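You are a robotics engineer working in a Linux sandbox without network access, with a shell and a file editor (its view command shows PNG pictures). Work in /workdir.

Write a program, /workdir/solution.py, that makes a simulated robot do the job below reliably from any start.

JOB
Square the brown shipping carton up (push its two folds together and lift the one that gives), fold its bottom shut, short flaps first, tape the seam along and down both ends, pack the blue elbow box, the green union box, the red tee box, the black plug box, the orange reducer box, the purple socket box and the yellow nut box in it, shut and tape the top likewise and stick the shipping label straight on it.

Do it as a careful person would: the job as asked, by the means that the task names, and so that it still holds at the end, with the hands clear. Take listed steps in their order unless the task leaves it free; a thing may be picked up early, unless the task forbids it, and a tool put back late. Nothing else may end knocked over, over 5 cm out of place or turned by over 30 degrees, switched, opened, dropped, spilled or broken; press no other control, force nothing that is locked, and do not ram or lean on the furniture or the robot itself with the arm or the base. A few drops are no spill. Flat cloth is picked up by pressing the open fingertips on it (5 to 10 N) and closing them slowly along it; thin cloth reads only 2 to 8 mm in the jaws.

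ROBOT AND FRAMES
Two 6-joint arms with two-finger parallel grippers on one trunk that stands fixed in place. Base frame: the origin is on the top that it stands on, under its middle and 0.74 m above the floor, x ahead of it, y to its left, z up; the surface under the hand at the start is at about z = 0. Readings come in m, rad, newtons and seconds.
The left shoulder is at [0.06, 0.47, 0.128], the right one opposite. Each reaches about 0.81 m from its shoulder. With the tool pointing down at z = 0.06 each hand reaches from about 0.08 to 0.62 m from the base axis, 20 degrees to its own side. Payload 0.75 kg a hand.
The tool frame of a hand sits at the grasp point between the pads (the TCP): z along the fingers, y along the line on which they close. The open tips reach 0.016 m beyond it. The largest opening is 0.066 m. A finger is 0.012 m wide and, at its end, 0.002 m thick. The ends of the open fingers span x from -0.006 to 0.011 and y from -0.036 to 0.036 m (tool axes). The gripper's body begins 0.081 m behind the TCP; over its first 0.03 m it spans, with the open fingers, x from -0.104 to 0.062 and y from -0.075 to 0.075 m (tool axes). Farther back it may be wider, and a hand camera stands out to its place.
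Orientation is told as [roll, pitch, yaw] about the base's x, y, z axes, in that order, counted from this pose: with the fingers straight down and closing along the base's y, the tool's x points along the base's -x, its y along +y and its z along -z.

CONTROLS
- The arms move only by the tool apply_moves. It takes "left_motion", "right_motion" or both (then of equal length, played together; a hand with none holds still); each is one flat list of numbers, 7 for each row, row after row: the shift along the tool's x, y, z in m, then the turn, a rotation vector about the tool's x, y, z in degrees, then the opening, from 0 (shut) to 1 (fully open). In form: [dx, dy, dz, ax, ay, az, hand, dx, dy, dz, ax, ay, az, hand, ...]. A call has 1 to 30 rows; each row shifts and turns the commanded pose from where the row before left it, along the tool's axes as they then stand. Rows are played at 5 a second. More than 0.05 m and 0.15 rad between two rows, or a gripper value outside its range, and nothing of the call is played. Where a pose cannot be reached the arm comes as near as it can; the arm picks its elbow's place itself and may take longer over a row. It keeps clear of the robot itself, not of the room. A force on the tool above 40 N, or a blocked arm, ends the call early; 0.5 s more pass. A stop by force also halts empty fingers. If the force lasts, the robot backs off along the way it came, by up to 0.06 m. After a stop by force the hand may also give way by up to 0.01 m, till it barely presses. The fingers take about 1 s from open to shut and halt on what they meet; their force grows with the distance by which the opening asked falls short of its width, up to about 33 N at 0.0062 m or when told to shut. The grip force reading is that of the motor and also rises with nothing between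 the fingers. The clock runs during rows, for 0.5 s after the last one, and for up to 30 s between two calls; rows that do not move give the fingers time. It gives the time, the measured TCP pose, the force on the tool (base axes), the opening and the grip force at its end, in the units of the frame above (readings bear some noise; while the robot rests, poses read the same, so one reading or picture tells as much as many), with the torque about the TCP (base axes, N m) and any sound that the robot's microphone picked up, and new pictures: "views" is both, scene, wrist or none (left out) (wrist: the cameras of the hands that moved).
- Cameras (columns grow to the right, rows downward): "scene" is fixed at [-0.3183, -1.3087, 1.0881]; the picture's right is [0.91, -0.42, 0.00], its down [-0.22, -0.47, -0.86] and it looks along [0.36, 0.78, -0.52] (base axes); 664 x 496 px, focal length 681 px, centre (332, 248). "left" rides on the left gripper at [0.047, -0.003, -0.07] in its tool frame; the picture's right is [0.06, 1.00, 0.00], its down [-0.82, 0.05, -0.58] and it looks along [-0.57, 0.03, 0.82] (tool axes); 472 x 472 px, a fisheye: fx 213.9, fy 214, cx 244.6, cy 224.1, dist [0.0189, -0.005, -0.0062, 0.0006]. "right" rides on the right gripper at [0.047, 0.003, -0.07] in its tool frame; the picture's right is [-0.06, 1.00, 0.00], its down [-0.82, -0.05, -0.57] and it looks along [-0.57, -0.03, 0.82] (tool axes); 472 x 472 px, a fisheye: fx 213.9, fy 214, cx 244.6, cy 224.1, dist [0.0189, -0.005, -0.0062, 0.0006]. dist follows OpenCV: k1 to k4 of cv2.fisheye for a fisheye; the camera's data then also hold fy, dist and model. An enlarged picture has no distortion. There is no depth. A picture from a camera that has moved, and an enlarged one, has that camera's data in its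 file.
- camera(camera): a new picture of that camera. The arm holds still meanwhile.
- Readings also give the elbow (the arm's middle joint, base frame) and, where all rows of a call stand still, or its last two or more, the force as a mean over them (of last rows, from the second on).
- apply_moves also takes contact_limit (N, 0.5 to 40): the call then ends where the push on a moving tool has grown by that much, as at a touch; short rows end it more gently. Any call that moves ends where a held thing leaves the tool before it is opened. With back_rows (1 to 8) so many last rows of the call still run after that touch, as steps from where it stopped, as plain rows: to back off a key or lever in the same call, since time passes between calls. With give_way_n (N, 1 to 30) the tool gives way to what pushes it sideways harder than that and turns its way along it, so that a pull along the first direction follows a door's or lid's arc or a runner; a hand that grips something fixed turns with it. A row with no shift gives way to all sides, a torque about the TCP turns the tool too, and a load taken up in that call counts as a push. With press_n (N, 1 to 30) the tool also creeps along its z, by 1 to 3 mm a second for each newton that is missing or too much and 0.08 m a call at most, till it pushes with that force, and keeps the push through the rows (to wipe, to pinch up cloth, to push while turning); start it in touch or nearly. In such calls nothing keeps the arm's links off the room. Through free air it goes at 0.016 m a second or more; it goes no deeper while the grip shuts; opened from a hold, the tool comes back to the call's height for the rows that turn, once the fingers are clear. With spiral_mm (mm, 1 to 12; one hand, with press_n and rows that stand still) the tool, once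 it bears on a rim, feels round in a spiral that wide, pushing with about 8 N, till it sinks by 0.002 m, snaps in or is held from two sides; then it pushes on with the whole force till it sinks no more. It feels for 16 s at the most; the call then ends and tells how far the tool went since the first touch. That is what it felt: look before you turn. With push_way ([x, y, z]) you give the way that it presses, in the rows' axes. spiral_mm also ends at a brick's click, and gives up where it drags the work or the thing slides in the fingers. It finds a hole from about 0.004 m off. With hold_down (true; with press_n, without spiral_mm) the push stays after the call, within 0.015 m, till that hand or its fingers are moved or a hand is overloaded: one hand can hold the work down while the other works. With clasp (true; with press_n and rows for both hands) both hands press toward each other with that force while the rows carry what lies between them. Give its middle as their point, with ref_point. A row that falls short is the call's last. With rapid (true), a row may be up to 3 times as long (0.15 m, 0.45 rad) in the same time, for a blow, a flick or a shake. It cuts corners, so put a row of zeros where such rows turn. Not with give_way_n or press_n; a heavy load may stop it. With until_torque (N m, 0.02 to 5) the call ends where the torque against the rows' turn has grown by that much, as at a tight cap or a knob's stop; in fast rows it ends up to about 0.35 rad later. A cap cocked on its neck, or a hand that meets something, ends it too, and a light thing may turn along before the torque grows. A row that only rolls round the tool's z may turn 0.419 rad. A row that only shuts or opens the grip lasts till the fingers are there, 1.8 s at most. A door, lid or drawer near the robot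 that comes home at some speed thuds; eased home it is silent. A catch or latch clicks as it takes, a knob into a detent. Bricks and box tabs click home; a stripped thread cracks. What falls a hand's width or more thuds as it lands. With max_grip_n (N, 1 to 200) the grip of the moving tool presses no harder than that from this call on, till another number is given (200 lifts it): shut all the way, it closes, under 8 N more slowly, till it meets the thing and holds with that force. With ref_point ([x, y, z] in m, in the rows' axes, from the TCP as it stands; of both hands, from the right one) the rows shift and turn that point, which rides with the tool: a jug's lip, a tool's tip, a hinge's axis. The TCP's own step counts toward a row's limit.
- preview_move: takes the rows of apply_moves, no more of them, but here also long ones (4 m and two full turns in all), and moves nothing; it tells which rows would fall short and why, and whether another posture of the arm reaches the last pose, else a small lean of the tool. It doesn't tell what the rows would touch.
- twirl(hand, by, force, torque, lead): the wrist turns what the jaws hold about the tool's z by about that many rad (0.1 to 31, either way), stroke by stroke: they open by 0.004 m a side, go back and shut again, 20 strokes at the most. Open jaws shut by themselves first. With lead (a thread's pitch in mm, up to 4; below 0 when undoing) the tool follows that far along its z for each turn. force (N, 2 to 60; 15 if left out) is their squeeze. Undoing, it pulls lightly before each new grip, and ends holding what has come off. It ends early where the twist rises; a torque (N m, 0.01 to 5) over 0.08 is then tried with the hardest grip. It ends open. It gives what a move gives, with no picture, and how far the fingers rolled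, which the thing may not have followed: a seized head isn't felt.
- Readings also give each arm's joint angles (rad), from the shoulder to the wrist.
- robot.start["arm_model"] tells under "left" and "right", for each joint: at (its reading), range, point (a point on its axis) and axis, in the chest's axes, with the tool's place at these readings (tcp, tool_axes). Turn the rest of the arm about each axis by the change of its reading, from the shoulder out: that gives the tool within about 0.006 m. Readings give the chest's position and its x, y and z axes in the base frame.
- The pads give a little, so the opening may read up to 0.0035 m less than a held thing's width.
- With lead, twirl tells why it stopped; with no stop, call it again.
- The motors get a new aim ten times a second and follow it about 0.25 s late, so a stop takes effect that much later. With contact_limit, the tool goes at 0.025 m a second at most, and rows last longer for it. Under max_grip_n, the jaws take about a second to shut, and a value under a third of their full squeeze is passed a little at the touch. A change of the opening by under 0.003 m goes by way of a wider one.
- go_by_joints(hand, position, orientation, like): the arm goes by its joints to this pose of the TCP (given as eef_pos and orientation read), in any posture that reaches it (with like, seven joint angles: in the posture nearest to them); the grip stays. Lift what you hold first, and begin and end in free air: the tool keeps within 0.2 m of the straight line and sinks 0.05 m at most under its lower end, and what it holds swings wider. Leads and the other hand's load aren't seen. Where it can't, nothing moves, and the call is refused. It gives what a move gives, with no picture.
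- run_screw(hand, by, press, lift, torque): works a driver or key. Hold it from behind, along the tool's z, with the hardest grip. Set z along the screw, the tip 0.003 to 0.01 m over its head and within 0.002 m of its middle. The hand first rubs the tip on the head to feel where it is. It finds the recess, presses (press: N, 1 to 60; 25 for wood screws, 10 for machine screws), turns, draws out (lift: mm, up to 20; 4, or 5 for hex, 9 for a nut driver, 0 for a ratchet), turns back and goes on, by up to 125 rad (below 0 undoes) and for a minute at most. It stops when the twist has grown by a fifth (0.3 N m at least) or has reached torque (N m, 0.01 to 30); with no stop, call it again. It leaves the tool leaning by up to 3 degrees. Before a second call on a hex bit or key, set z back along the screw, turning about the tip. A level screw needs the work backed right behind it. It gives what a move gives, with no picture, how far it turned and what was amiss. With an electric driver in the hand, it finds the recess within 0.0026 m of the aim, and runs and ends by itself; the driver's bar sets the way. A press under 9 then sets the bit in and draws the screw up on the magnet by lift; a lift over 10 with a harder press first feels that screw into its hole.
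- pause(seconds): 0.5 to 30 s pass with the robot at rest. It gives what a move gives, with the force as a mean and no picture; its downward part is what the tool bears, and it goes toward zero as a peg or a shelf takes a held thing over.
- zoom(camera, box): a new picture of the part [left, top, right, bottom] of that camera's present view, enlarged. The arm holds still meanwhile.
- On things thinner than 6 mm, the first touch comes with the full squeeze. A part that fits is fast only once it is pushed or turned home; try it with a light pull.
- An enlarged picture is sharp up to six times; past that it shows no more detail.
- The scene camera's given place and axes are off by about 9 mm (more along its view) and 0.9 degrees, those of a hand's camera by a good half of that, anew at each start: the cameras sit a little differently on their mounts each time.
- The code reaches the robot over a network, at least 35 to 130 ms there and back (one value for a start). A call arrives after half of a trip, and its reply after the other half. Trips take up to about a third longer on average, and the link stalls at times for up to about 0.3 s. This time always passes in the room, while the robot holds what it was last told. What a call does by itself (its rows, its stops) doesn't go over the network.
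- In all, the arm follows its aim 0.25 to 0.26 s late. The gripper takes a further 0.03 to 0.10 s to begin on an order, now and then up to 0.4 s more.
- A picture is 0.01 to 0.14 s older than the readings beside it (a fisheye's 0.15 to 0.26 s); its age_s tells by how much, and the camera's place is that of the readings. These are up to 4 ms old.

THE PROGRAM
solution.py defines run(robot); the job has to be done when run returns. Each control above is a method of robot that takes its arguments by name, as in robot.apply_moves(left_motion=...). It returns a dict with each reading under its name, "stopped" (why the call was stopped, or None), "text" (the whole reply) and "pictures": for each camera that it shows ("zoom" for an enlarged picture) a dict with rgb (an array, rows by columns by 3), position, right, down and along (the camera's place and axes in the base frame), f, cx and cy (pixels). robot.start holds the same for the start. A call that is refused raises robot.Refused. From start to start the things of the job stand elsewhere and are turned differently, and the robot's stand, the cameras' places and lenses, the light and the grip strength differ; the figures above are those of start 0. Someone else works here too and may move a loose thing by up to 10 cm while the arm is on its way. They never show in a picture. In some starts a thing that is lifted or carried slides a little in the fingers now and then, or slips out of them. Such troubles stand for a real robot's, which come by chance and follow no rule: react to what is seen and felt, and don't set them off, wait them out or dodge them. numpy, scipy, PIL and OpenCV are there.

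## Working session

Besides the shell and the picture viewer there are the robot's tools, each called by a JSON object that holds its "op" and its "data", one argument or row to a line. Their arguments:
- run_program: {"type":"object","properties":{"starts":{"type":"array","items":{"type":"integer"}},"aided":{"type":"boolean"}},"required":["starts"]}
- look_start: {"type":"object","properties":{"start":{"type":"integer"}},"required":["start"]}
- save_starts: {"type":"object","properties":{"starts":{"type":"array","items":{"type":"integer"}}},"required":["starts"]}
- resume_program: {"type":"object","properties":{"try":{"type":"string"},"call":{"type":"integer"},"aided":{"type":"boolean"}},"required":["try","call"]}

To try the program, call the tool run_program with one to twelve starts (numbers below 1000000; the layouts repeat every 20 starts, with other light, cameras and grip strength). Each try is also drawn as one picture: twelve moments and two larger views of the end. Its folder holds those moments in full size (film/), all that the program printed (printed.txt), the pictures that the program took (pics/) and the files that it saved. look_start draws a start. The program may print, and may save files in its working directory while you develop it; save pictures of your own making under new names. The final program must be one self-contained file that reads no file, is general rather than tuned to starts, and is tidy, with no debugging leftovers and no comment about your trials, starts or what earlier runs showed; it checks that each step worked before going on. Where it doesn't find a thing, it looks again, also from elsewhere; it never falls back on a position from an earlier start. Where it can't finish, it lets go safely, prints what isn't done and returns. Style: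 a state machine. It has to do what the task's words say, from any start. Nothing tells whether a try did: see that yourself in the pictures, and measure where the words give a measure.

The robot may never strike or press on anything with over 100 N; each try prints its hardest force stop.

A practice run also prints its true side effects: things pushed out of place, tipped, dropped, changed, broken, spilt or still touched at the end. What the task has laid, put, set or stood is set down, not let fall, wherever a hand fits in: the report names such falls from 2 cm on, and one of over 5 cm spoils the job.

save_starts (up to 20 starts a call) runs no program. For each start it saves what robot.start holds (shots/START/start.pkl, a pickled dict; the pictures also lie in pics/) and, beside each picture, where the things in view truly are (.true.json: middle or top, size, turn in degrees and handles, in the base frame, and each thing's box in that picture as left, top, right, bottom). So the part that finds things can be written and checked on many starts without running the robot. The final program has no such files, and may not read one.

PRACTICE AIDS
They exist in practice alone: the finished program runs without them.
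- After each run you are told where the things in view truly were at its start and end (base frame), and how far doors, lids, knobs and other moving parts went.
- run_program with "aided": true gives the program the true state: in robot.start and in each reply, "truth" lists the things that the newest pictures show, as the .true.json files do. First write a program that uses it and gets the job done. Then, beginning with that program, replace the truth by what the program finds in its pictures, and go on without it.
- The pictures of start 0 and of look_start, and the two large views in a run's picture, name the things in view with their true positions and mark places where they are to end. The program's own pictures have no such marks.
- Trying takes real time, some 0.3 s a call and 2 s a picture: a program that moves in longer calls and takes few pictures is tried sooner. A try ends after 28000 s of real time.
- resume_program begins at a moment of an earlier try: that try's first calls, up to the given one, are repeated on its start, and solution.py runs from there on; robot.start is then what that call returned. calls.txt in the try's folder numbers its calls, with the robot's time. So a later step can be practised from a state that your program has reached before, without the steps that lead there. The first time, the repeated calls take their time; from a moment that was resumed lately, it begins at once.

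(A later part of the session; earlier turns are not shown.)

```bash
cd /workdir && cat src/e_view.py | sed -n 1,330p
```

```text
# ---------------------------------------------------------------- pictures

# hue and its tolerance (degrees), least and greatest saturation, least and greatest brightness
COLOURS = {"card": (33, 8, 0.24, 0.8, 0.05, 1.3), "tape": (30, 10, 0.5, 1.1, 0.15, 1.6),
           "blue": (218, 16, 0.4, 1.1, 0.25, 1.6), "green": (138, 25, 0.32, 1.1, 0.15, 1.6),
           "red": (0, 9, 0.42, 1.1, 0.2, 1.6), "orange": (19.5, 7, 0.5, 1.1, 0.3, 1.6),
           "purple": (261, 18, 0.32, 1.1, 0.2, 1.6), "yellow": (47, 8, 0.5, 1.1, 0.3, 1.6),
           "black": (0, 999, -1, 0.4, -1, 0.42), "slate": (0, 999, -1, 0.55, -1, 0.5),
           "paper": (0, 999, -1, 0.2, 0.75, 9), "print": (0, 999, -1, 0.3, 0.45, 9),
           "grey": (0, 999, -1, 0.4, -1, 0.95)}
NEAREST = 0.036  # a camera shows nothing sharply that is nearer


def likeness(rgb, colour, rim=False):
    """From 0 to 1: how well white-balanced pixels fit a named colour (paler, on a thin or glossy rim)."""
    hue, tolerance, dull, vivid, dark, bright = COLOURS[colour]
    if rim and colour in (*BOXES, "tape"):
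        tolerance, dull, bright = tolerance + 5, dull * 0.45, bright + 0.12
    h, s, v = np.moveaxis(cv2.cvtColor(np.ascontiguousarray(rgb), cv2.COLOR_RGB2HSV), 2, 0)
    fit = ramp(np.abs(wrap(h - hue, 360)), tolerance + 3, tolerance - 3)
    fit *= ramp(s, dull - 0.05, dull + 0.05) * ramp(s, vivid + 0.05, vivid - 0.05)
    return fit * ramp(v, dark - 0.04, dark + 0.04) * ramp(v, bright + 0.06, bright - 0.06)


def robot_likeness(rgb):
    """From 0 to 1: dark and without colour, as the arms and the rim of a fisheye are."""
    top = rgb.max(axis=-1)
    return ramp(top, 0.52, 0.42) * np.maximum(ramp((top - rgb.min(axis=-1)) / (top + 1e-3), 0.3, 0.2), top < 0.06)


class View:
    """A picture, with the white of the bench scaled to one, and the camera that took it."""

    def __init__(self, picture, camera, belief, balls, white=None):
        self.camera, self.belief = camera, belief
        rgb = picture["rgb"].astype(np.float32)
        self.white = self.find_white(rgb) if white is None else white
        self.rgb = cv2.GaussianBlur(rgb / self.white, (0, 0), 0.6)
        self.size = np.array(rgb.shape[1::-1])
        self.focal = np.array([picture["f"], picture.get("fy", picture["f"])])
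        self.centre = np.array([picture["cx"], picture["cy"]]) - 0.5
        self.dist = picture["dist"] if picture.get("model") == "fisheye" else None
        self.told_p = np.array(picture["position"], float)
        self.told_R = frame(picture["along"], np.array(picture["down"], float))
        self.balls = balls
        if camera != "scene":
            self.in_tool = forward(camera, belief.read[camera])[1].T @ self.told_R
        self.place()

    @staticmethod
    def find_white(rgb):
        pixels = rgb[::4, ::4].reshape(-1, 3)
        top = pixels.max(axis=1)
        plain = pixels[(top - pixels.min(axis=1) < 0.24 * top) & (top > 110) & (top < 252)]
        if len(plain) < 50:
            return np.full(3, 200, np.float32)
        level = plain.sum(axis=1)
        return np.median(plain[level >= np.percentile(level, 40)], axis=0)

    def place(self):
        """Put the camera where the estimate has it."""
        if self.camera == "scene":
            e = self.belief["scene"]
            self.p, self.R = self.told_p + e[3:], rot(e[:3]) @ self.told_R
        else:
            e = self.belief[self.camera][MOUNT]
            p, R = self.belief.tool(self.camera)
            self.p, self.R = p + R @ (CAMERA_AT[self.camera] + e[3:]), R @ rot(e[:3]) @ self.in_tool

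    def twists(self):
        """How the camera moves with every entry of the estimate."""
        belief = self.belief
        if self.camera == "scene":
            J = np.zeros((6, len(belief.mean)))
            J[:, belief.slot["scene"]] = free_twists(np.eye(3), self.p)
        else:
            J = belief.tool_twists(self.camera)
            J[:, belief.slot[self.camera]][:, MOUNT] = free_twists(belief.tool(self.camera)[1], self.p)
        return J

    def bend(self, angle):
        k, a = self.dist, angle * angle
        return angle * (1 + a * (k[0] + a * (k[1] + a * (k[2] + a * k[3]))))

    def pixels(self, points):
        local = (points - self.p) @ self.R
        if self.dist is None:
            return self.centre + self.focal * local[..., :2] / np.maximum(local[..., 2:], 1e-3)
        r = np.hypot(local[..., 0], local[..., 1]) + 1e-12
        angle = np.minimum(np.arctan2(r, local[..., 2]), 1.5)
        return self.centre + self.focal * local[..., :2] * (self.bend(angle) / r)[..., None]

    def rays(self, pixels):
        xy = (np.asarray(pixels, float) - self.centre) / self.focal
        if self.dist is None:
            return unit(np.concatenate([xy, np.ones(xy.shape[:-1] + (1,))], axis=-1)) @ self.R.T
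        r = np.hypot(xy[..., 0], xy[..., 1])[..., None] + 1e-12
        angle = np.minimum(r, 1.4)
        for _ in range(3):
            angle = np.minimum(angle + r - self.bend(angle), 1.5)
        return np.concatenate([xy / r * np.sin(angle), np.cos(angle)], axis=-1) @ self.R.T

    def shows(self, pixels):
        inside = ((pixels > 2) & (pixels < self.size - 3)).all(axis=-1)
        if self.dist is not None:
            inside &= np.linalg.norm((pixels - self.centre) / self.focal, axis=-1) < 1.07
        return inside

    def sample(self, pixels, image=None):
        """Values of the picture (or of a map made from it) at a two-dimensional array of pixels."""
        return cv2.remap(self.rgb if image is None else image, pixels.astype(np.float32), None,
                         cv2.INTER_LINEAR, borderMode=cv2.BORDER_CONSTANT)


def cast(origin, rays, solids):
    """Distance, index and normal of the first of the placed solids that each ray meets."""
    depth, index, normal = np.full(len(rays), np.inf), np.full(len(rays), -1), np.zeros((len(rays), 3))
    for i, (solid, R, p) in enumerate(solids):
        away = p - origin
        reach, dist = norm(solid.half), norm(away)
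        near = np.flatnonzero(rays @ away > (np.sqrt(dist ** 2 - reach ** 2) if dist > reach else -dist))
        if len(near):
            t, face = solid.hit(-away @ R, rays[near] @ R)
            nearer = t < depth[near]
            k = near[nearer]
            depth[k], index[k], normal[k] = t[nearer], i, solid.normals[face[nearer]] @ R.T
    return depth, index, normal


def behind_balls(origin, points, balls):
    """Which points are hidden from the origin by any of the balls (x, y, z, radius)."""
    if not len(balls):
        return np.zeros(len(points), bool)
    sight, away = points - origin, balls[:, :3] - origin
    dist = np.linalg.norm(sight, axis=1, keepdims=True)
    along = np.clip(sight / dist @ away.T, 0, dist)
    return ((away ** 2).sum(axis=1) - along ** 2 < balls[:, 3] ** 2).any(axis=1)


class Outline:
    """Points on the visible outlines of some things, and the picture's edges near them."""

    PEAKS = 4

    def __init__(self, view, names, only=None):
        belief, self.view = view.belief, view
        self.owners = [(name, i) for name in belief.things() for i in range(len(MODELS[name].solids))]
        solids = belief.solids(belief.things()) + FIXTURES
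        found = [self.points_on(k, *solids[k]) for k, (name, i) in enumerate(self.owners)
                 if name in names and only in (None, i)]
        solid, edge, local, point, outward = (np.concatenate(column) for column in zip(*found))
        sight = point - view.p
        dist = np.linalg.norm(sight, axis=1, keepdims=True)
        nudge = np.minimum(0.0015, 0.008 * dist) * outward
        _, inner, inner_normal = cast(view.p, unit(sight - nudge), solids)
        depth, outer, outer_normal = cast(view.p, unit(sight + 4 * nudge), solids)
        colours = np.array([part[0].colour for part in solids] + [""])
        alike = (colours[outer] == colours[solid]) & (outer >= 0)
        distinct = ((inner_normal * outer_normal).sum(axis=1) < 0.8) | (depth > dist[:, 0] + 0.025)
        keep = ((inner == solid) & (depth > dist[:, 0] - 0.004) & (~alike | distinct) & (dist[:, 0] > NEAREST)
                & view.shows(view.pixels(point)) & ~behind_balls(view.p, point, view.balls))
        self.solid, self.local, self.point, self.dist = solid[keep], local[keep], point[keep], dist[keep, 0]
        self.colour, self.alike, self.behind = colours[solid[keep]], alike[keep], colours[outer[keep]]
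        self.name, self.part = (np.array(column)[self.solid] for column in zip(*self.owners))
        _, group, crowd = np.unique(self.solid * 1000 + edge[keep], return_inverse=True, return_counts=True)
        self.share = np.minimum(1, 4 / crowd[group])
        self.pixel = view.pixels(self.point)
        stretch = np.stack([view.pixels(self.point + 1e-5 * axis) - self.pixel for axis in (X, Y, Z)], axis=2) / 1e-5
        tangent = unit(np.einsum("nij,nj->ni", stretch, np.cross(sight[keep], outward[keep])))
        self.normal = np.column_stack([tangent[:, 1], -tangent[:, 0]])
        self.gradient = np.einsum("ni,nij->nj", self.normal, stretch)
        sign = np.sign((self.gradient * outward[keep]).sum(axis=1, keepdims=True))
        self.normal, self.gradient = self.normal * sign, self.gradient * sign

    def points_on(self, index, solid, R, p):
        view = self.view
        eye = (view.p - p) @ R
        facing = solid.normals @ eye > solid.offsets
        edges = np.flatnonzero(solid.drawn & (facing[solid.faces[:, 0]] != facing[solid.faces[:, 1]]))
        a, b = solid.starts[edges], solid.ends[edges]
        span = np.linalg.norm(unit(a - eye) - unit(b - eye), axis=1) * view.focal[0]
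        counts = np.clip(span / 7 + 0.6, 0, 20).astype(int) * (np.linalg.norm(b - a, axis=1) > 0.005)
        k = np.repeat(np.arange(len(edges)), counts)
        t = (np.arange(len(k)) - np.repeat(np.cumsum(counts) - counts, counts) + 0.8) / (counts[k] + 0.6)
        local = a[k] + (b - a)[k] * t[:, None]
        outward = unit(np.cross((b - a)[k], local - eye))
        outward *= np.sign((outward * (local - solid.corners.mean(axis=0))).sum(axis=1, keepdims=True))
        return np.full(len(k), index), edges[k], local, p + local @ R.T, outward @ R.T

    def jacobian(self):
        """How far the points move across their edges with every entry of the estimate."""
        belief = self.view.belief
        moved = np.hstack([np.cross(self.point, self.gradient), self.gradient])
        J = -moved @ self.view.twists()
        for name in np.unique(self.name):
            own, state = self.name == name, belief[name]
            for j, step in enumerate(1e-5 * np.eye(len(state)), belief.slot[name].start):
                axes, centres = belief.parts(name, state + step)
                shifted = centres[self.part[own]] + np.einsum("nij,nj->ni", axes[self.part[own]], self.local[own])
                J[own, j] = ((shifted - self.point[own]) * self.gradient[own]).sum(axis=1) / 1e-5
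            if name in belief.holder:
                J[own] += moved[own] @ belief.tool_twists(belief.holder[name])
        return J

    def search(self, window):
        """Offsets and strengths of the best few edges across each point, and whether it is hidden."""
        offsets = np.arange(-window - 4, window + 4.1, 0.5)
        rgb = self.view.sample(self.pixel[:, None] + self.normal[:, None] * offsets[:, None])
        own = np.zeros(rgb.shape[:2])
        for colour in np.unique(self.colour):
            own[self.colour == colour] = likeness(rgb[self.colour == colour], colour, rim=True)
        dark = robot_likeness(rgb)
        dark[np.isin(self.colour, ("black", "slate")) | np.isin(self.behind, ("black", "slate"))] = 0
        step = np.linalg.norm(np.diff(np.log(rgb + 0.15), axis=1), axis=2)
        step = step[:, :-1] + step[:, 1:]
        middle, before, after = step[:, 7:-7], step[:, 6:-8], step[:, 8:-6]
        inside = np.maximum(own[:, 2:-14], own[:, 5:-11])
        outside = np.minimum(own[:, 14:-2], own[:, 16:])
        fitting = np.where(self.alike[:, None], 0.6 * np.maximum(own[:, 14:-2], own[:, 16:]), 1 - outside)
        suiting = inside * fitting * (1 - np.minimum(dark[:, 14:-2], dark[:, 16:]))
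        centre = len(offsets) // 2
        hidden = dark[:, centre - 6:centre + 9].mean(axis=1) > 0.35
        black = (self.name == "black") & ~self.alike
        if black.any():
            suiting[black], hidden[black] = self.black_edges(rgb[black], inside[black], self.colour[black] == "print")
        strength = ramp(middle, 0.025, 0.16) * suiting * (middle > before) * (middle >= after)
        strength *= 0.6 + 0.4 * ramp(middle, 0, 0.6)
        exact = offsets[8:-8] + 0.25 * (after - before) / np.maximum(2 * middle - before - after, 1e-6)
        best = np.argsort(-strength, axis=1)[:, :self.PEAKS]
        return np.take_along_axis(exact, best, 1), np.take_along_axis(strength, best, 1), hidden

    @staticmethod
    def black_edges(rgb, inside, on_print):
        """Gloss can make the black box grey, so its edges are told by which side is brighter. Against dark it has none."""
        level, grey, centre = np.log(rgb.mean(axis=2) + 0.15), likeness(rgb, "grey"), rgb.shape[1] // 2
        rise = level[:, 10:-6] - level[:, 6:-10]
        suiting = np.where(on_print[:, None], ramp(-rise, 0.03, 0.15) * inside * np.maximum(grey[:, 10:-6], grey[:, 12:-4]),
                           ramp(rise, 0.03, 0.15) * np.maximum(grey[:, 4:-12], grey[:, 6:-10]))
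        dim = rgb[:, centre:centre + 9].max(axis=(1, 2)) < 0.5
        return suiting, ~on_print & dim & (grey[:, centre - 4:centre].min(axis=1) > 0.5)


class Match:
    """Which outline points of a fit could be seen, and which of them met an edge in the picture."""

    def __init__(self, name=(), part=(), counted=(), matched=()):
        self.name, self.part = np.array(name, str), np.array(part, int)
        self.counted, self.matched = np.array(counted, bool), np.array(matched, bool)

    def tally(self, name, part=None):
        own = (self.name == name) & (self.part == (self.part if part is None else part))
        return int(self.counted[own].sum()), int(self.matched[own].sum())

    def confirms(self, name, part=None, least=10):
        seen, matched = self.tally(name, part)
        return matched >= least and matched >= (0.4 if name == "label" else 0.6) * seen

    def denies(self, name, part=None):
        seen, matched = self.tally(name, part)
        return seen >= 14 and matched < (0.3 if name == "label" else 0.45) * seen

    def doubts(self, name):
        seen, matched = self.tally(name)
        return seen >= 30 and matched < 0.75 * seen

    def flaws(self, name):
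        """The parts of a thing that are plainly in view and do not fit."""
        return [part for part in np.unique(self.part[self.name == name])
                if self.denies(name, part) and self.tally(name, part)[0] >= 16]


def fit_edges(views, names, rounds=4):
    """Refine the estimate with pictures (one per camera at the most) by the outlines of some things."""
    belief = views[0].belief
    start = belief.mean.copy()
    for freedom in np.geomspace(1, 0.05, rounds):
        for view in views:
            view.place()
        outlines = [o for o in (Outline(view, names) for view in views) if len(o.point)]
        if not outlines:
            belief.mean = start
            return Match()
        name, part, share, alike = (np.concatenate([getattr(o, k) for o in outlines])
                                    for k in ("name", "part", "share", "alike"))
        grain = np.concatenate([np.hypot(0.45, 0.0008 * o.view.focal[0] / o.dist) for o in outlines])
        J = np.vstack([o.jacobian() for o in outlines])
        used = np.flatnonzero(J.any(axis=0))
        J, prior = J[:, used], belief.cov[np.ix_(used, used)]
        doubt = np.minimum(freedom * np.sqrt(((J @ prior) * J).sum(axis=1)), 22)
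        window = int(np.clip(2.5 * doubt.max(), 6, 50))
        offsets, strength, hidden = (np.concatenate(column) for column in zip(*(o.search(window) for o in outlines)))
        so_far, shift = J @ (belief.mean - start)[used], np.zeros(len(J))
        for cooling in (1, 1, 0.7, 0.5, 0.35, 0.25):
            width = np.hypot(1.3 * grain, cooling * doubt)[:, None]
            vote = strength * np.exp(-0.5 * ((offsets - shift[:, None]) / width) ** 2)
            total = vote.sum(axis=1) + 1e-9
            target = (vote * offsets).sum(axis=1) / total
            weight = total / (total + 0.12) * share / (grain ** 2 + (0.4 * cooling * doubt) ** 2)
            information = (J.T * weight) @ J
            spread = np.eye(len(used)) + information @ prior
            pull = np.linalg.solve(spread, J.T @ (weight * (target + so_far)))
            shift = J @ (prior @ pull) - so_far
        belief.mean = start + belief.cov[:, used] @ pull
    cov = belief.cov - belief.cov[:, used] @ np.linalg.solve(spread, information) @ belief.cov[used]
    belief.cov = (cov + cov.T) / 2
    for view in views:
        view.place()
    matched = ((strength > 0.15) & (np.abs(offsets - shift[:, None]) < 1 + 1.5 * grain[:, None])).any(axis=1)
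    match = Match(name, part, matched | (~hidden & ~alike), matched)
    match.outlines = outlines
    return match


class ColourMap:
    """Where a picture speaks for (+1) or against (-1) a thing, and where it cannot tell (0)."""

    CELL = 4

    def __init__(self, view, name):
        self.view, self.name, belief = view, name, view.belief
        self.grid = np.stack(np.meshgrid(*(np.arange(1.5, n, self.CELL) for n in view.size)), axis=-1)
        self.rays = view.rays(self.grid.reshape(-1, 2))
        others = belief.solids([n for n in belief.things() if n != name]) + FIXTURES
        self.depth = cast(view.p, self.rays, others)[0]
        self.depth[behind_balls(view.p, view.p + 2 * self.rays, view.balls) | ~view.shows(self.grid).ravel()] = 0
        self.to_bench = np.where(self.rays[:, 2] < -0.02, -view.p[2] / np.minimum(self.rays[:, 2], -0.02), 9)
        self.free = (self.depth > self.to_bench - 0.03).reshape(self.grid.shape[:2])
        self.maps = {}

    def enlarge(self, cells):
```

```bash
cd /workdir && cat src/i_survey.py; cat dev/head.py dev/ed.py dev/lg.sh dev/mo.sh; cat dev/mocklib.py; sed -n '/gun/Ip' src/c_things.py
```

```text
# ---------------------------------------------------------------- the first look round

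WANTED = ("carton", "gun", "feeder", "leaflet", *BOXES)


class Surveying(Handwork):
    """Finds all the things, and learns the arms' reading errors by viewing them from varied postures."""

    def find_missing(self, view):
        for name in WANTED:
            if name not in self.belief or name in self.eyes.unsure:
                self.eyes.seek(name, [view])

    def take_stock(self, camera):
        view = self.eyes.look(camera)
        if "carton" not in self.belief:
            self.eyes.seek("carton", [view])
        over_bench = camera in HANDS and self.belief.tool(camera)[1][2, 2] < -0.85
        if "carton" in self.belief:
            self.eyes.study([view], fingers=over_bench)
        self.find_missing(view)
        return view

    def find_side_wall(self, view):
        """The left elbow may swing out as far as the foot of the wall, where the bright bench ends."""
        across = np.arange(0.5, 0.76, 0.002)
        pixels = view.pixels(np.array([[(x, y, 0) for y in across] for x in np.linspace(0.2, 0.6, 11)]))
        bright = view.sample(pixels).mean(axis=2) > 0.55
        ends = [np.flatnonzero(row[:-12] & ~np.convolve(row, np.ones(12), "valid")[1:].astype(bool) & shown[12:])
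                for row, shown in zip(bright, view.shows(pixels))]
        feet = np.array([across[end[0]] for end in ends if len(end)])
        if len(feet) >= 6 and (np.abs(feet - np.median(feet)) < 0.008).sum() >= 6:
            self.arms.walls[1] = np.median(feet) - 0.002

    def varied_postures(self, hand, target, count):
        """Postures that all show a point and differ as much as possible, in a short order."""
        rng, bearing = self.arms.rng, azimuth_of(target - SHOULDER[hand])
        options = [(0, [vantage(target + rng.uniform(-0.06, 0.06, 3) * FLAT, bearing + rng.uniform(-80, 80),
                                rng.uniform(32, 80), rng.uniform(0.24, 0.32), rng.uniform(-150, 150))]) for _ in range(150)]
        usable = [c.start for c in self.arms.rate(hand, options, Room(self.arms, hand), 2 * len(options)) if c.score > 0.85]
        picked = [self.arms.posture(hand)]
        weights = np.array([2.5, 2.5, 2, 0.8, 1.3, 0.5])
        for _ in range(min(count, len(usable))):
            picked.append(max(usable, key=lambda q: min(norm(weights * (q - other)) for other in picked)))
        tours = ([picked[0], *order, picked[0]] for order in itertools.permutations(picked[1:]))
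        return min(tours, key=lambda tour: np.abs(np.diff(tour, axis=0)).max(axis=1).sum())[1:-1]

    def survey(self):
        arms, belief, eyes = self.arms, self.belief, self.eyes
        for camera in ("scene", *HANDS):
            eyes.view(camera, self.robot.start["pictures"][camera])
        arms.keep_out = [fixture((0.4, 0, 0), (0.7, 1.4, 0.2)), fixture((0.58, 0.03, 0.15), (0.2, 0.6, 0.3))]
        self.open_to(dict.fromkeys(HANDS, FULL_OPENING))
        self.rest(*HANDS)
        self.find_missing(eyes.close_up(BENCH_MIDDLE, 0.45))
        for hand in HANDS:
            for attempt in range(4):
                middle = belief["carton"][:3] * FLAT if "carton" in belief else BENCH_MIDDLE
                self.face(middle + 0.06 * SIDE[hand] * Y, [hand], attempt, pitch=75)
                self.take_stock(hand)
                if "carton" in belief and "carton" not in eyes.unsure:
                    break
            else:
                raise Trouble("the carton is not to be seen")
            for q in self.varied_postures(hand, belief["carton"][:3] * FLAT, 5):
                try:
                    arms.travel(**{hand: q})
                except NoPath:
                    continue
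                self.take_stock(hand)
            for x, y in ((0.1, 0.26), (0.25, 0.36), (0.44, 0.33))[hand == "right":]:
                self.face(np.array([x, y * SIDE[hand], 0]), [hand], pitch=75)
                view = self.take_stock(hand)
                if hand == "left":
                    self.find_side_wall(view)
            self.rest(hand)
        eyes.study([eyes.close_up(BENCH_MIDDLE, 0.4)])
        for name in WANTED:
            if name not in belief and not self.search(name) and name != "leaflet":
                raise Trouble(f"the {name} is not to be seen")
        arms.keep_out = [] if "leaflet" in belief else arms.keep_out[1:]


import sys,os,glob,json,pickle
os.environ['OPENBLAS_NUM_THREADS']='1'
for _f in sorted(glob.glob('/workdir/src/[a-z]_*.py')): exec(compile(open(_f).read(),_f,'exec'))
def replay(run,n):
    """belief, views, truth of a saved look"""
    bd,vs,a,k,(tum,uns,dou,sto,flo),truth=pickle.load(open(f'/workdir/runs/{run}/looks/{n:03d}.pkl','rb'))
    b=Belief(); b.__dict__.update(bd); views=[View(unpack(p),c,b,balls,w) for c,p,balls,w in vs]
    e=Eyes.__new__(Eyes); e.belief=b; e.tumbled,e.unsure,e.doubts,e.stowed,e.floors=tum,uns,dou,sto,flo; return e,views,truth,k
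def looks(run): return sorted(int(os.path.basename(f)[:3]) for f in glob.glob(f'/workdir/runs/{run}/looks/*.pkl'))
def sheet(ims,cols,path='/workdir/tmp/m1.png'):
    h=max(i.shape[0] for i in ims); w=max(i.shape[1] for i in ims); out=np.zeros((h*((len(ims)+cols-1)//cols),w*cols,3),'u1')
    for k,i in enumerate(ims): out[k//cols*h:k//cols*h+i.shape[0],k%cols*w:k%cols*w+i.shape[1]]=i
    cv2.imwrite(path,out[...,::-1])
def crop(v,P,r=0.07,n=160,text=''):
    u=v.pixels(np.array(P,float)); s=v.focal[0]*r/norm(P-v.p); g=np.stack(np.meshgrid(np.linspace(-s,s,n),np.linspace(-s,s,n)),-1)+u
    im=np.ascontiguousarray(np.clip(v.sample(g)*205,0,255).astype('u1')); cv2.putText(im,text,(2,12),0,0.45,(255,255,0),1); return im
def sub(f,a,b,n=1):
    f='/workdir/'+(f if '/' in f else 'src/'+f+'.py'); s=open(f).read(); assert a in s,(f,a[:60]); open(f,'w').write(s.replace(a,b,n))
#!/bin/bash
# lg.sh run_start from to [width] : compact log lines between call numbers
awk -v a=${2:-0} -v b=${3:-99999} '{n=substr($1,2)+0; if(n>=a&&n<=b)print}' /workdir/runs/$1/log.txt | sed -e 's/TRUE None yawNone tiltNone aNone//; s/TRUE None/T/; s/TRUE/T/; s/yawNone tiltNone//; s/aNone//; s/  */ /g; s/\[ /[/g; s/hardest press of base, trunk or arm so far/HP/; s/the readings are from after the stop//g; s/the commanded pose is now the measured one//g' | grep -v "apply_moves stops so far: [0-9]* *$" | cut -c1-${4:-170}
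#!/bin/bash
# mo.sh run cols scale patterns...
r=$1; c=$2; s=$3; shift 3; f=""; for p in "$@"; do f="$f $(ls /workdir/runs/$r/looks/$p*.jpg | head -1)"; done
python3 /workdir/dev/mont.py /workdir/tmp/m1.png $c $s $f
"""kinematic mock: python3 dev/mock2.py start..."""
import sys,os,glob,json,pickle
os.environ['OPENBLAS_NUM_THREADS']='1'
for _f in sorted(glob.glob('/workdir/src/[a-z]_*.py')): exec(compile(open(_f).read(),_f,'exec'))
class Refused(Exception): pass
class Mock:
    mock=1; Refused=Refused
    def __init__(s,n):
        s.number=n; s.start=pickle.load(open(f'/workdir/shots/{n}/start.pkl','rb')); s.q={h:read_joints(s.start,h) for h in HANDS}; s.cmd={h:read_pose(s.start,h) for h in HANDS}; s.o={h:0.066 for h in HANDS}; s.t=0
    def reply(s):
        r={'stopped':None,'text':'heard: rip snap' if D.job.state=='tape' else '','time_s':s.t}
        for h in HANDS:
            q=D.job.arms.aim[h]; p,R=forward(h,q); st=as_state(p,R@FINGERS_DOWN); w=s.o[h]; fn=[f.name for f in traceback.extract_stack()]
            if w<0.001:
                held=D.job.belief.held_by(h)
                w=0.04 if held in BOXES or 'pick_box' in fn and h=='left' else 0 if held=='label' else 0.022 if held=='gun' or 'pick_gun' in fn and h=='right' else 0.003 if 'stand_up' in fn else 0
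            r.update({h+'_eef_pos':p,h+'_orientation':st[[4,5,3]],h+'_width':w,h+'_contact_force':[0,-25,0],h+'_joint angles':np.insert(q*([-1,1,1,-1,1,-1] if h=='left' else 1),2,0)})
        return r
    def apply_moves(s,**k):
        for h in HANDS:
            if h+'_motion' in k:
                m=np.reshape(k[h+'_motion'],(-1,7)); assert len(m)<=30 and np.linalg.norm(m[:,:3],axis=1).max()<=0.05 and np.linalg.norm(m[:,3:6],axis=1).max()*DEG<=0.15; s.o[h]=m[-1,6]*0.066; n=len(m)
        s.t+=n*0.2+0.6; return s.reply()
    def pause(s,seconds): s.t+=seconds; return s.reply()
    def go_by_joints(s,**k): return s.reply()
class Yes(Match):
    def confirms(s,*a,**k): return True
    def tally(s,*a,**k): return 100,100
def mstudy(s,views,**k): D.spy.pics+=len(views); s.unsure.clear(); return Yes()
def msurvey(j):
    n=D.start; T={}; rng=np.random.default_rng(n+D.cfg.get('seed',0)); b=j.belief
    for f in glob.glob(f'/workdir/shots/{n}/pics/*.true.json'): T.update({t['name']:t for t in json.load(open(f))['things']})
    for h in HANDS: b[h][:]=rng.normal(size=30)*ARM_SPREAD*0.8
    L=T['shipping label']; y=L['yaw']; b.set('feeder',[*(np.array(L['centre'])+0.026*heading(y+90))[:2],0.0365,y*DEG,0,0],JUST_FOUND)
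    g=T.get('red tape gun',dict(centre=[0.4,-0.45,0.029],yaw=rng.uniform(-13,22))); b.set('gun',[*g['centre'],g['yaw']*DEG,0,0],JUST_FOUND)
    c=T[PRE]; m=np.array(c['centre'])+0.075*heading(c['yaw']); b.set('carton',lying_carton(m,c['yaw']*DEG,2*DEG),np.full(15,0.001))
    far=placed(rim(0.37,0.254,0),place_of(b['carton']))[:,0].max(); b.set('leaflet',[max(0.47,far+0.015,*[t['centre'][0]+0.05 for n_,t in T.items() if n_.endswith('box') and t['centre'][1]<0.25]),0.03,0,0,0,30*DEG],JUST_FOUND)
    for k,name in enumerate(BOXES):
        t=next((t for n_,t in T.items() if n_.startswith(name) and n_.endswith('box')),None)
        if t: b.set(name,[*t['centre'],t['yaw']*DEG,0,0],JUST_FOUND)
    for name in BOXES:
        if name not in b:
            b.set(name,[0.1,0.25,0.018,1,0,0],JUST_FOUND); b[name][[0,1,3]]=j.free_spots(name,[plot(BENCH_MIDDLE,0,0.1,0.1)])[0]*[1,1,DEG]
    j.arms.walls[1]=[.63,.585,.635,.585,.585,.635,.635,.635,.605,.635,.635,.585,.635,.635,.635,.585,.685,.628,.635,.585][n]-0.002
    j.rest(*HANDS)
snap=lambda *a,**k:None
Eyes.look=Eyes.close_up=lambda s,*a,**k:None; Eyes.study=mstudy; Job.survey=msurvey; Job.label_on_feeder=lambda *a:False; Handwork.bear_down=lambda *a,**k:None
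exec(open('/workdir/dev/mock_extra.py').read())

def setup(n,place=(0.33,0,-62),upright=False,upper=(0,0,0,0)):
    os.makedirs('/workdir/tmp/mock/x',exist_ok=True); os.chdir('/workdir/tmp/mock/x'); D.start=n; D.spy=Spy(Mock(n)); D.job=j=Job(D.spy); msurvey(j); b=j.belief
    for h in HANDS: b[h][:]=0
    b.absent.update(BOXES); j.goal_place=np.array(place,float)
    b.set('carton',np.r_[place[:2],ON_BOTTOM if upright else ON_FLAPS,place[2]*DEG,0,0,88*DEG,np.array(upper)*DEG,np.full(4,90*DEG*upright)],np.full(15,1e-3)); return j
def why(j,h,stages,ignore=(),touch=('carton',)):
    a=j.arms; names=[(n,k) for n,ps in stages.items() for k in range(len(ps))]; poses=[p for ps in stages.values() for p in ps]; room=Room(a,h,ignore,touch,other=False); out=[]
    for q in a.postures_for(h,poses[0]):
        path=[q]
        for p in poses[1:]:
            path.append(a.solve(h,p,path[-1]))
            if path[-1] is None: break
        if path[-1] is None: out.append('lost@%s%d'%names[len(path)-1]); continue
        P=np.array(path); m=np.minimum(P-JOINT_LOW,JOINT_HIGH-P); m[:,2]=np.minimum(m[:,2],P[:,2]-0.3); m=np.column_stack([m,np.abs(P[:,4])-0.06]); i,k=np.unravel_index(m.argmin(),m.shape)
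        g=room.gaps(P,np.array([p.opening or 0 for p in poses]),True); out.append('m%.2f j%d@%s%d g%d@%s%d'%(m.min(),k,*names[i],g.min()*1000,*names[g.argmin()]))
    return ' | '.join(out) or 'out of reach'
def loadck(run,name):
    n=int(run.split('start')[1]); f=sorted(glob.glob(f'/workdir/runs/{run}/ck_*{name}*.pkl'))[0]
    os.makedirs('/workdir/tmp/mock/x',exist_ok=True); os.chdir('/workdir/tmp/mock/x'); D.start=n; D.spy=Spy(Mock(n%20)); D.job=job=Job(D.spy)
    _,_,j,a,e,b,whole=pickle.load(open(f,'rb')); job.__dict__.update(j); job.arms.__dict__.update(a); job.eyes.__dict__.update(e); job.belief.__dict__.update(b); job.eyes.stowed=job.packed
    return job
def show(j):
    for n in j.belief.things():
        if n in THINGS: print(n,mm(j.belief.pose(n)[0]),(j.belief[n][3:6]/DEG).round(),end='; ')
    print('walls',j.arms.walls)
Taping.tape_cover=lambda s,v:[1,1,1]
def worst(j,h,q,opening,ignore=(),touch=('carton',)):
    room=Room(j.arms,h,ignore,touch,other=False); b=j.belief
    names=['base']*(6+len(POLE))+['keep']*len(j.arms.keep_out)+[(n,i) for n in b.things() if n not in b.holder and n not in ignore for i in range(len(MODELS[n].solids)) if (n,i) not in ignore]
    balls=room.balls(q,opening); c,r=balls[...,:3],balls[...,3]
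    g=distance_outside(np.abs(c@room.axes-room.origins).reshape(*r.shape,-1,3)-room.halves)-r[...,None]; g[:,:UPPER_BALLS,:3]=1; g[:,FINGERS,room.touched]=g[:,LOAD,room.touched]=1
    i,k,s=np.unravel_index(g.argmin(),g.shape); return 'pose%d ball%d %s %d'%(i,k,names[s],g.min()*1000)
def why2(j,h,stages,ignore=(),touch=('carton',)):
    a=j.arms; names=[(n,k) for n,ps in stages.items() for k in range(len(ps))]; poses=[p for ps in stages.values() for p in ps]; room=Room(a,h,ignore,touch,other=False); out=[]
    op=np.array([p.opening or 0 for p in poses]); op=np.maximum(op,a.width(h)) if j.belief.held_by(h) else op
    for P in a.postures_for(h,Pose(np.array([p.p for p in poses]),np.array([p.R for p in poses]))):
        m=np.minimum(P-JOINT_LOW,JOINT_HIGH-P); m[:,2]=np.minimum(m[:,2],P[:,2]-0.3); m=np.column_stack([m,np.abs(P[:,4])-0.06]); i,k=np.unravel_index(m.argmin(),m.shape)
        g=room.gaps(P,op,True); out.append('m%.2f j%d@%s%d step%.1f g%d@%s%d (%s)'%(m.min(),k,*names[i],np.abs(np.diff(P,axis=0)).max(),g.min()*1000,*names[g.argmin()],worst(j,h,P,op,ignore,touch)))
    return ' | '.join(out) or 'out of reach '+str([names[k] for k,p in enumerate(poses) if not a.postures_for(h,p)])
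ROLLER_RADIUS, GUN_WIDTH = 0.012, 0.058
MODELS["gun"] = Rigid((cuboid(0.131, 0.022, 0.032, "red"), (-0.088, -0.017, 0)),
THINGS = ("carton", "gun", "feeder", "leaflet", *BOXES, "label", "bare feeder")
MASS = {"gun": 0.35, **dict.fromkeys(BOXES, 0.05)}
CARRIED_BALLS["gun"] = np.array([[-0.138, -0.017, 0, 0.02], [-0.1, -0.017, 0, 0.02],
```

```bash
cd /workdir && grep -n -A8 'MODELS\["gun"\]' src/c_things.py; grep -n -A4 'CARRIED_BALLS\["gun"\]' src/c_things.py; grep -n "return_gun\|gun:" runs/083_start14/log.txt | cut -c1-220 | head -30; grep -n "return_gun\|gun:" runs/083_start19/log.txt | cut -c1-220 | head -30
```

```text
164:MODELS["gun"] = Rigid((cuboid(0.131, 0.022, 0.032, "red"), (-0.088, -0.017, 0)),
165-                      (cylinder(0.053, 0.048, "tape"), ROLL),
166-                      (cylinder(0.037, 0.054, "red"), ROLL),
167-                      (cylinder(ROLLER_RADIUS + 0.001, 0.049, "tape", 12), ROLLER),
168-                      (cylinder(ROLLER_RADIUS - 0.001, 0.052, "black", 12), ROLLER))
169-
170-THINGS = ("carton", "gun", "feeder", "leaflet", *BOXES, "label", "bare feeder")
171-MASS = {"gun": 0.35, **dict.fromkeys(BOXES, 0.05)}
172-CARRIED_BALLS = {name: np.array([[-0.013, 0, 0, 0.029], [0.013, 0, 0, 0.029]]) for name in BOXES}
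174:CARRIED_BALLS["gun"] = np.array([[-0.138, -0.017, 0, 0.02], [-0.1, -0.017, 0, 0.02],
175-                                 *([*(ROLL + 0.024 * heading(azimuth)), 0.038] for azimuth in range(0, 360, 72)),
176-                                 [0.1, -0.025, 0, 0.028], *([*ROLLER[:2], z, 0.013] for z in (-0.016, 0.016))])
177-
178-
285:#327 t603 ===== return_gun cpu 42 pics 115 real 987
500:#583 t1087 ===== return_gun cpu 73 pics 208 real 1837
508:#592 t1117 TROUBLE choose:1247 < face:1727 < inspect:1739 < prepare:1807 < put_gun_back:2679 < do_return_gun:3185 :: the right arm has no way to do this
511:#593 t1120 ===== return_gun cpu 78 pics 212 real 1896
518:#601 t1145 TROUBLE choose:1247 < face:1727 < inspect:1739 < prepare:1807 < put_gun_back:2679 < do_return_gun:3185 :: the right arm has no way to do this
521:#602 t1148 ===== return_gun cpu 81 pics 216 real 1935
528:#610 t1174 TROUBLE choose:1247 < face:1727 < inspect:1739 < prepare:1807 < put_gun_back:2679 < do_return_gun:3185 :: the right arm has no way to do this
537:#620 t1209 END cpu 86 pics 222 real 2028 {('make_room', 'bottom', 0): 1, ('return_gun', 'top', 7): 3}
195:#220 t477 ===== return_gun cpu 30 pics 74 real 805
203:#228 t501 TROUBLE choose:1247 < face:1727 < inspect:1739 < prepare:1807 < put_gun_back:2679 < do_return_gun:3185 :: the right arm has no way to do this
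206:#229 t504 ===== return_gun cpu 34 pics 78 real 851
446:#514 t1032 END cpu 86 pics 191 real 1727 {('return_gun', 'bottom', 0): 1, ('pack', 'top', 0): 1, ('fold', 'top', 7): 3}
```

```bash
cd /workdir && cat src/z_dev.py | cut -c1-260 | sed -n 1,200p
```

```text
# ================================================================ development hooks (not in the final program)
import json, os, pickle, re, time, traceback, copyreg
from scipy.optimize import least_squares
np.set_printoptions(precision=3, suppress=True, linewidth=250)
PRE = 'brown shipping carton'


class Spy:
    def __init__(s, robot):
        s.r = robot; s.start = robot.start; s.Refused = robot.Refused; s.truth = {}; s.base = 0; s.t = robot.start.get('time_s', 0); s.n = 0; s.note(robot.start); s.pics = 0
    def note(s, r):
        for t in r.get('truth') or []: s.truth[t['name']] = dict(t, n=s.n)
        s.t = r.get('time_s', s.t)
    def __getattr__(s, k):
        f = getattr(s.r, k)
        def g(**a):
            s.n += 1
            try: r = f(**a)
            except s.Refused as e: say('REFUSED', k, str(e)[:200]); raise
            if k == 'apply_moves' and D.job and type(s.r).__name__ != 'Mock':
                with open('ft.txt', 'a') as ft:
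                    for h in HANDS:
                        if h + '_motion' in a: print(s.n, int(h == 'right'), D.job.belief.load[h], *read_joints(r, h), *D.job.arms.way[h].round(2), *r[h + '_contact_force'], *r[h + '_ft_torque'], file=ft)
            s.note(r); s.pics += k in ('camera', 'zoom')
            extra = [l for l in (r.get('text') or '').split('\n') if l and not l.startswith(('left', 'right', 'chest', 'time', 'stops so far', 'hardest press'))] if k not in ('camera', 'zoom') else []
            if r.get('stopped') or extra: say('   ', k, 'STOP' if r.get('stopped') else '', r.get('stopped') or '', ' / '.join(extra)[:260])
            return r
        return g


class D:
    spy = job = log = None; cfg = {}; looks = 0; start = 0


def say(*a):
    if D.log is None: return
    print('#%d t%.0f' % (D.spy.n, D.spy.t), *a, file=D.log, flush=True)


def mm(v): return (np.asarray(v) * 1000).round().astype(int)


def true_name(n):
    if n in BOXES: return next((k for k in D.spy.truth if k.startswith(n) and k.endswith('box')), None)
    return {'gun': 'red tape gun', 'feeder': 'label feeder', 'label': 'shipping label'}.get(n)


def carton_truth(since):
    T = {n: t for n, t in D.spy.truth.items() if n.startswith(PRE) and t['n'] >= since}; a = None; fl = []
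    for n, t in sorted(T.items()):
        if n.endswith('wall'): a = 180 - t['now'] if 'back' in n else t['now']
        if n.endswith('flap') and abs(t['now']) > 1.5: fl.append('%s%s%d' % (n[22], n.split()[4][0].upper(), round(t['now'])))
    c = T.get(PRE); w = {n.split()[3]: np.array(t['centre']) for n, t in T.items() if n.endswith('wall')}
    if c: w['front'] = np.array(c['centre'])
    mid = (w['front'] + w['back']) / 2 if 'front' in w and 'back' in w else (w['left'] + w['right']) / 2 if 'left' in w and 'right' in w else None
    return 'TRUE %s yaw%s tilt%s a%s %s' % (None if mid is None else mm(mid), c and c['yaw'], c and c['tilt'], a and round(a), ' '.join(fl))


def carton_text(b):
    c = b['carton']; return 'carton %s %s sk%.0f up%s' % (mm(c[:3]), (c[3:6] / DEG).round().astype(int), c[6] / DEG, (c[7:11] / DEG).round().astype(int))


def draw(view, match, path):
    im = np.clip(view.rgb * 205, 0, 255).astype('u1'); k = 0
    for o in getattr(match, 'outlines', []):
        n = len(o.point)
        if o.view is view:
            for u, a, c in zip(view.pixels(o.point), match.matched[k:k + n], match.counted[k:k + n]):
                cv2.circle(im, tuple((u * 16).astype(int)), 17, (0, 255, 0) if a else (255, 0, 0) if c else (255, 0, 255), -1, cv2.LINE_AA, 4)
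        k += n
    cv2.putText(im, os.path.basename(path)[:-4], (4, 16), 0, 0.55, (255, 255, 0), 2)
    cv2.imwrite(path, im[..., ::-1], [cv2.IMWRITE_JPEG_QUALITY, 88])


def wrap_method(cls, name, after=None, before=None):
    f = getattr(cls, name)
    def g(self, *a, **k):
        ctx = before(self, *a, **k) if before else None
        r = f(self, *a, **k)
        if after: after(self, r, ctx, *a, **k)
        return r
    setattr(cls, name, g)


def before_study(e, views, *a, **k):
    D.looks += 1
    if D.cfg.get('save', 1):
        os.makedirs('looks', exist_ok=True)
        pickle.dump((e.belief.__dict__, [(v.camera, v.packed, v.balls, v.white) for v in views], a, k, (e.tumbled, e.unsure, e.doubts, e.stowed, e.floors), D.spy.truth), open('looks/%03d.pkl' % D.spy.n, 'wb'))
    return time.process_time()


def after_study(e, m, t0, views, *a, **k):
    b = e.belief; since = D.spy.n - len(views) + 1; out = []
    for n in b.things():
        s, g = m.tally(n)
        if s >= 8 or g >= 8:
            t = D.spy.truth.get(true_name(n)); err = ''
            if t and t['n'] >= since and n != 'feeder':
                d = b.pose(n)[0] - t['centre']
                if norm(d) > 0.012 or n in b.holder: err = str(mm(d)).replace(' ', ',').replace(',,', ',').replace(',,', ',')
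            if err or g < 0.7 * s or n == 'carton': out.append('%s %d/%d%s' % (n[:3] if n in THINGS else n[0] + 'f', g, s, err))
    say('look', ''.join(v.camera[0] for v in views), '%.1fs' % (time.process_time() - t0), ' '.join(out), 'UNSURE %s' % sorted(e.unsure) if e.unsure else '')
    if m.tally('carton')[0] > 40 and D.job.state not in ('survey', 'pack') and len(views) > 1: say('     ', carton_text(b), '|', carton_truth(since))
    if D.cfg.get('save', 1):
        for v in views: draw(v, m, 'looks/%03d_%s.jpg' % (D.spy.n, v.camera[0]))


def after_view(e, v, ctx, camera, picture):
    v.packed = dict(picture, rgb=cv2.imencode('.png', picture['rgb'], [cv2.IMWRITE_PNG_COMPRESSION, 1])[1])


def roller_text():
    t = D.spy.truth.get('red tape gun'); b = D.job.belief
    if D.job.state != 'tape' or not t or t['n'] < D.spy.n or 'gun' not in b.holder: return ''
    Gexp = b.pose('gun')[1]; h = np.array(t['handles'][0]) - t['centre']
    def res(w):
        G = rot(w) @ Gexp
        return [*((G @ [-0.093, -0.017, 0] - h) / 0.0005), (np.degrees(np.arccos(G[2, 2])) - t['tilt']) / 0.3, (np.abs(G[2]) @ t['size'] - (t['foot_top_z'][1] - t['foot_top_z'][0])) / 0.0005, *(w / 0.3), w @ Gexp[:, 0] / 0.02]
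    G = rot(least_squares(res, np.zeros(3)).x) @ Gexp; P = t['centre'] + G @ ROLLER
    w = {n.split()[3]: np.array(x['centre']) for n, x in D.spy.truth.items() if n.endswith('wall') and x['n'] >= D.spy.n}; c = D.spy.truth.get(PRE)
    if c and c['n'] >= D.spy.n: w['front'] = np.array(c['centre'])
    mid = (w['front'] + w['back']) / 2 if 'front' in w and 'back' in w else (w['left'] + w['right']) / 2 if 'left' in w and 'right' in w else b['carton'][:3]
    R = turn(2, b['carton'][3]); return 'roller%s rot%s' % (mm((P - mid) @ R - 0.0527 * Z), (rotvec(R.T @ G @ GUN_UPRIGHT.T) / DEG).round().astype(int))


def after_follow(a, r, ctx, *args, **k):
    hs = [h for h in HANDS if h in k]
    say('  ', getattr(D, 'stage', ''), roller_text(), ' '.join('%s%s w%.0f' % (h[0], mm(a.held_back(h)), a.width(h) * 1000) for h in hs), carton_truth(D.spy.n) if D.cfg.get('truth') else '')


def script_run(self, *names, _run=Script.run, **k):
    for n in names:
        D.stage = n; _run(self, n, **k); D.stage = ''
        if n in D.cfg.get('snap', ()): snap(n)


def snap(tag, camera='scene', at=None, radius=0.22):
    e = D.job.eyes; v = e.close_up(D.job.belief.pose('carton')[0] + 0.03 * Z if at is None else at, radius, camera); os.makedirs('looks', exist_ok=True)
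    draw(v, None, 'looks/%03d_%s.jpg' % (D.spy.n, tag.replace(' ', '_'))); say('      snap', tag, carton_truth(D.spy.n))


def job_step(self, _step=Job.step):
    say('=====', self.state, 'cpu %.0f pics %d real %.0f' % (time.process_time(), D.spy.pics, time.time() - D.t0))
    if self.state in D.cfg.get('stop', ()): self.state = 'done'; return
    _step(self)
    checkpoint(self)


def checkpoint(job):
    own = lambda o: {k: v for k, v in o.__dict__.items() if k not in ('robot', 'belief', 'arms', 'eyes', 'whole', 'keep_out')}
    whole = {c: (v.packed, v.white) for c, v in job.eyes.whole.items()}
    pickle.dump((D.spy.n, D.spy.t, own(job), own(job.arms), own(job.eyes), job.belief.__dict__, whole), open('ck_%03d_%s.pkl' % (D.spy.n, job.state), 'wb'))


def migrate(job):
    b = job.belief
    if len(b['label']) == 6: del b.slot['label']; b.set('label', np.zeros(9), np.zeros(9)); b.absent.add('label')
    job.open_steps = [s + ' straight and flat' * (s == 'stick the label on') for s in job.open_steps]
    if job.eyes.sealed: b['carton'][7:11] = 89.5 * DEG; job.eyes.doubts = []


def unpack(p): return dict(p, rgb=cv2.imdecode(p['rgb'], 1))


def run(robot):
    m = re.search(r'start(\d+)', os.getcwd()); D.start = int(m.group(1)) if m else getattr(robot, 'number', 0); D.t0 = time.time()
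    D.cfg = json.load(open('/workdir/tmp/cfg.json')); D.log = open('log.txt', 'w'); D.spy = spy = Spy(robot)
    if not hasattr(D, 'wrapped'):
        D.wrapped = 1
        if type(robot).__name__ != 'Mock': wrap_method(Eyes, 'study', after_study, before_study); wrap_method(Eyes, 'view', after_view)
        wrap_method(Eyes, 'seek', lambda e, r, c, n, v: r and say('   found', n, mm(e.belief[n][:3]), (e.belief[n][3:6] / DEG).round()))
        wrap_method(Arms, 'follow', after_follow)
        wrap_method(Labelling, 'label_faults', lambda j, r, *a: say('   label', np.round(r, 4), j.belief['label'], D.spy.truth.get('shipping label')))
        wrap_method(Taping, 'tape_cover', lambda j, r, *a: say('   cover', np.round(r, 2)))
        wrap_method(Handwork, 'go', before=lambda j, ch: say('  go', ' '.join('%s %.2f %s q%s' % (h[0], c.score, str([np.round(x, 2).tolist() if isinstance(x, (float, np.ndarray)) else x for x in c.option[2]]) if len(c.option) > 2 else '', c.start.round(1)) fo
        wrap_method(Job, 'after', before=lambda j, t: say('TROUBLE', ' < '.join('%s:%d' % (f.name, f.lineno) for f in traceback.extract_tb(__import__('sys').exc_info()[2])[::-1] if f.name not in ('g', 'step')), '::', __import__('sys').exc_info()[1]))
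        wrap_method(Surveying, 'find_side_wall', lambda j, *a: say('   wall', j.arms.walls))
        wrap_method(Turning, 'choose_place', lambda j, r, c, jobs, up, *a: say('   place', jobs, r, [float(round(j.ease(x, r, up), 2)) for x in jobs], '%.1fs' % (time.process_time() - c)), lambda *a: time.process_time())
        wrap_method(Squaring, 'flat_place', lambda j, r, c: say('   flat place', place_of(j.belief['carton']), r))
        Script.run = script_run; Job.step = job_step
        exec(open('/workdir/dev/extra.py').read(), globals())
    resumed = robot.start.get('time_s', 1) > 0
    if resumed:
        spy.n, spy.t, j, a, e, b, whole = pickle.load(open('/workdir/tmp/resume_%d.pkl' % D.start, 'rb')); spy.start = a['reply']
    D.job = job = Job(spy)
    if resumed:
        job.__dict__.update(j); job.arms.__dict__.update(a); job.eyes.__dict__.update(e); job.belief.__dict__.update(b); migrate(job); job.failures.clear(); job.rounds = collections.Counter(); job.eyes.__dict__.setdefault('sealed', False); job.eyes.stowed = jo
        for c, (p, w) in whole.items():
            v = job.eyes.whole[c] = View(unpack(p), c, job.belief, np.zeros((0, 4)), w); v.packed = p
            if c != 'scene': v.in_tool = CAMERA_AXES[c]
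        job.state = D.cfg.get('state', job.state)
    try: job.run()
    except Exception as x: say('CRASH', repr(x)[:200], ' < '.join('%s:%s:%d' % (os.path.basename(f.filename)[:3], f.name, f.lineno) for f in traceback.extract_tb(x.__traceback__)[::-1])); print('CRASH', repr(x)[:200])
    say('END cpu %.0f pics %d real %.0f' % (time.process_time(), spy.pics, time.time() - D.t0), dict(job.failures))
```

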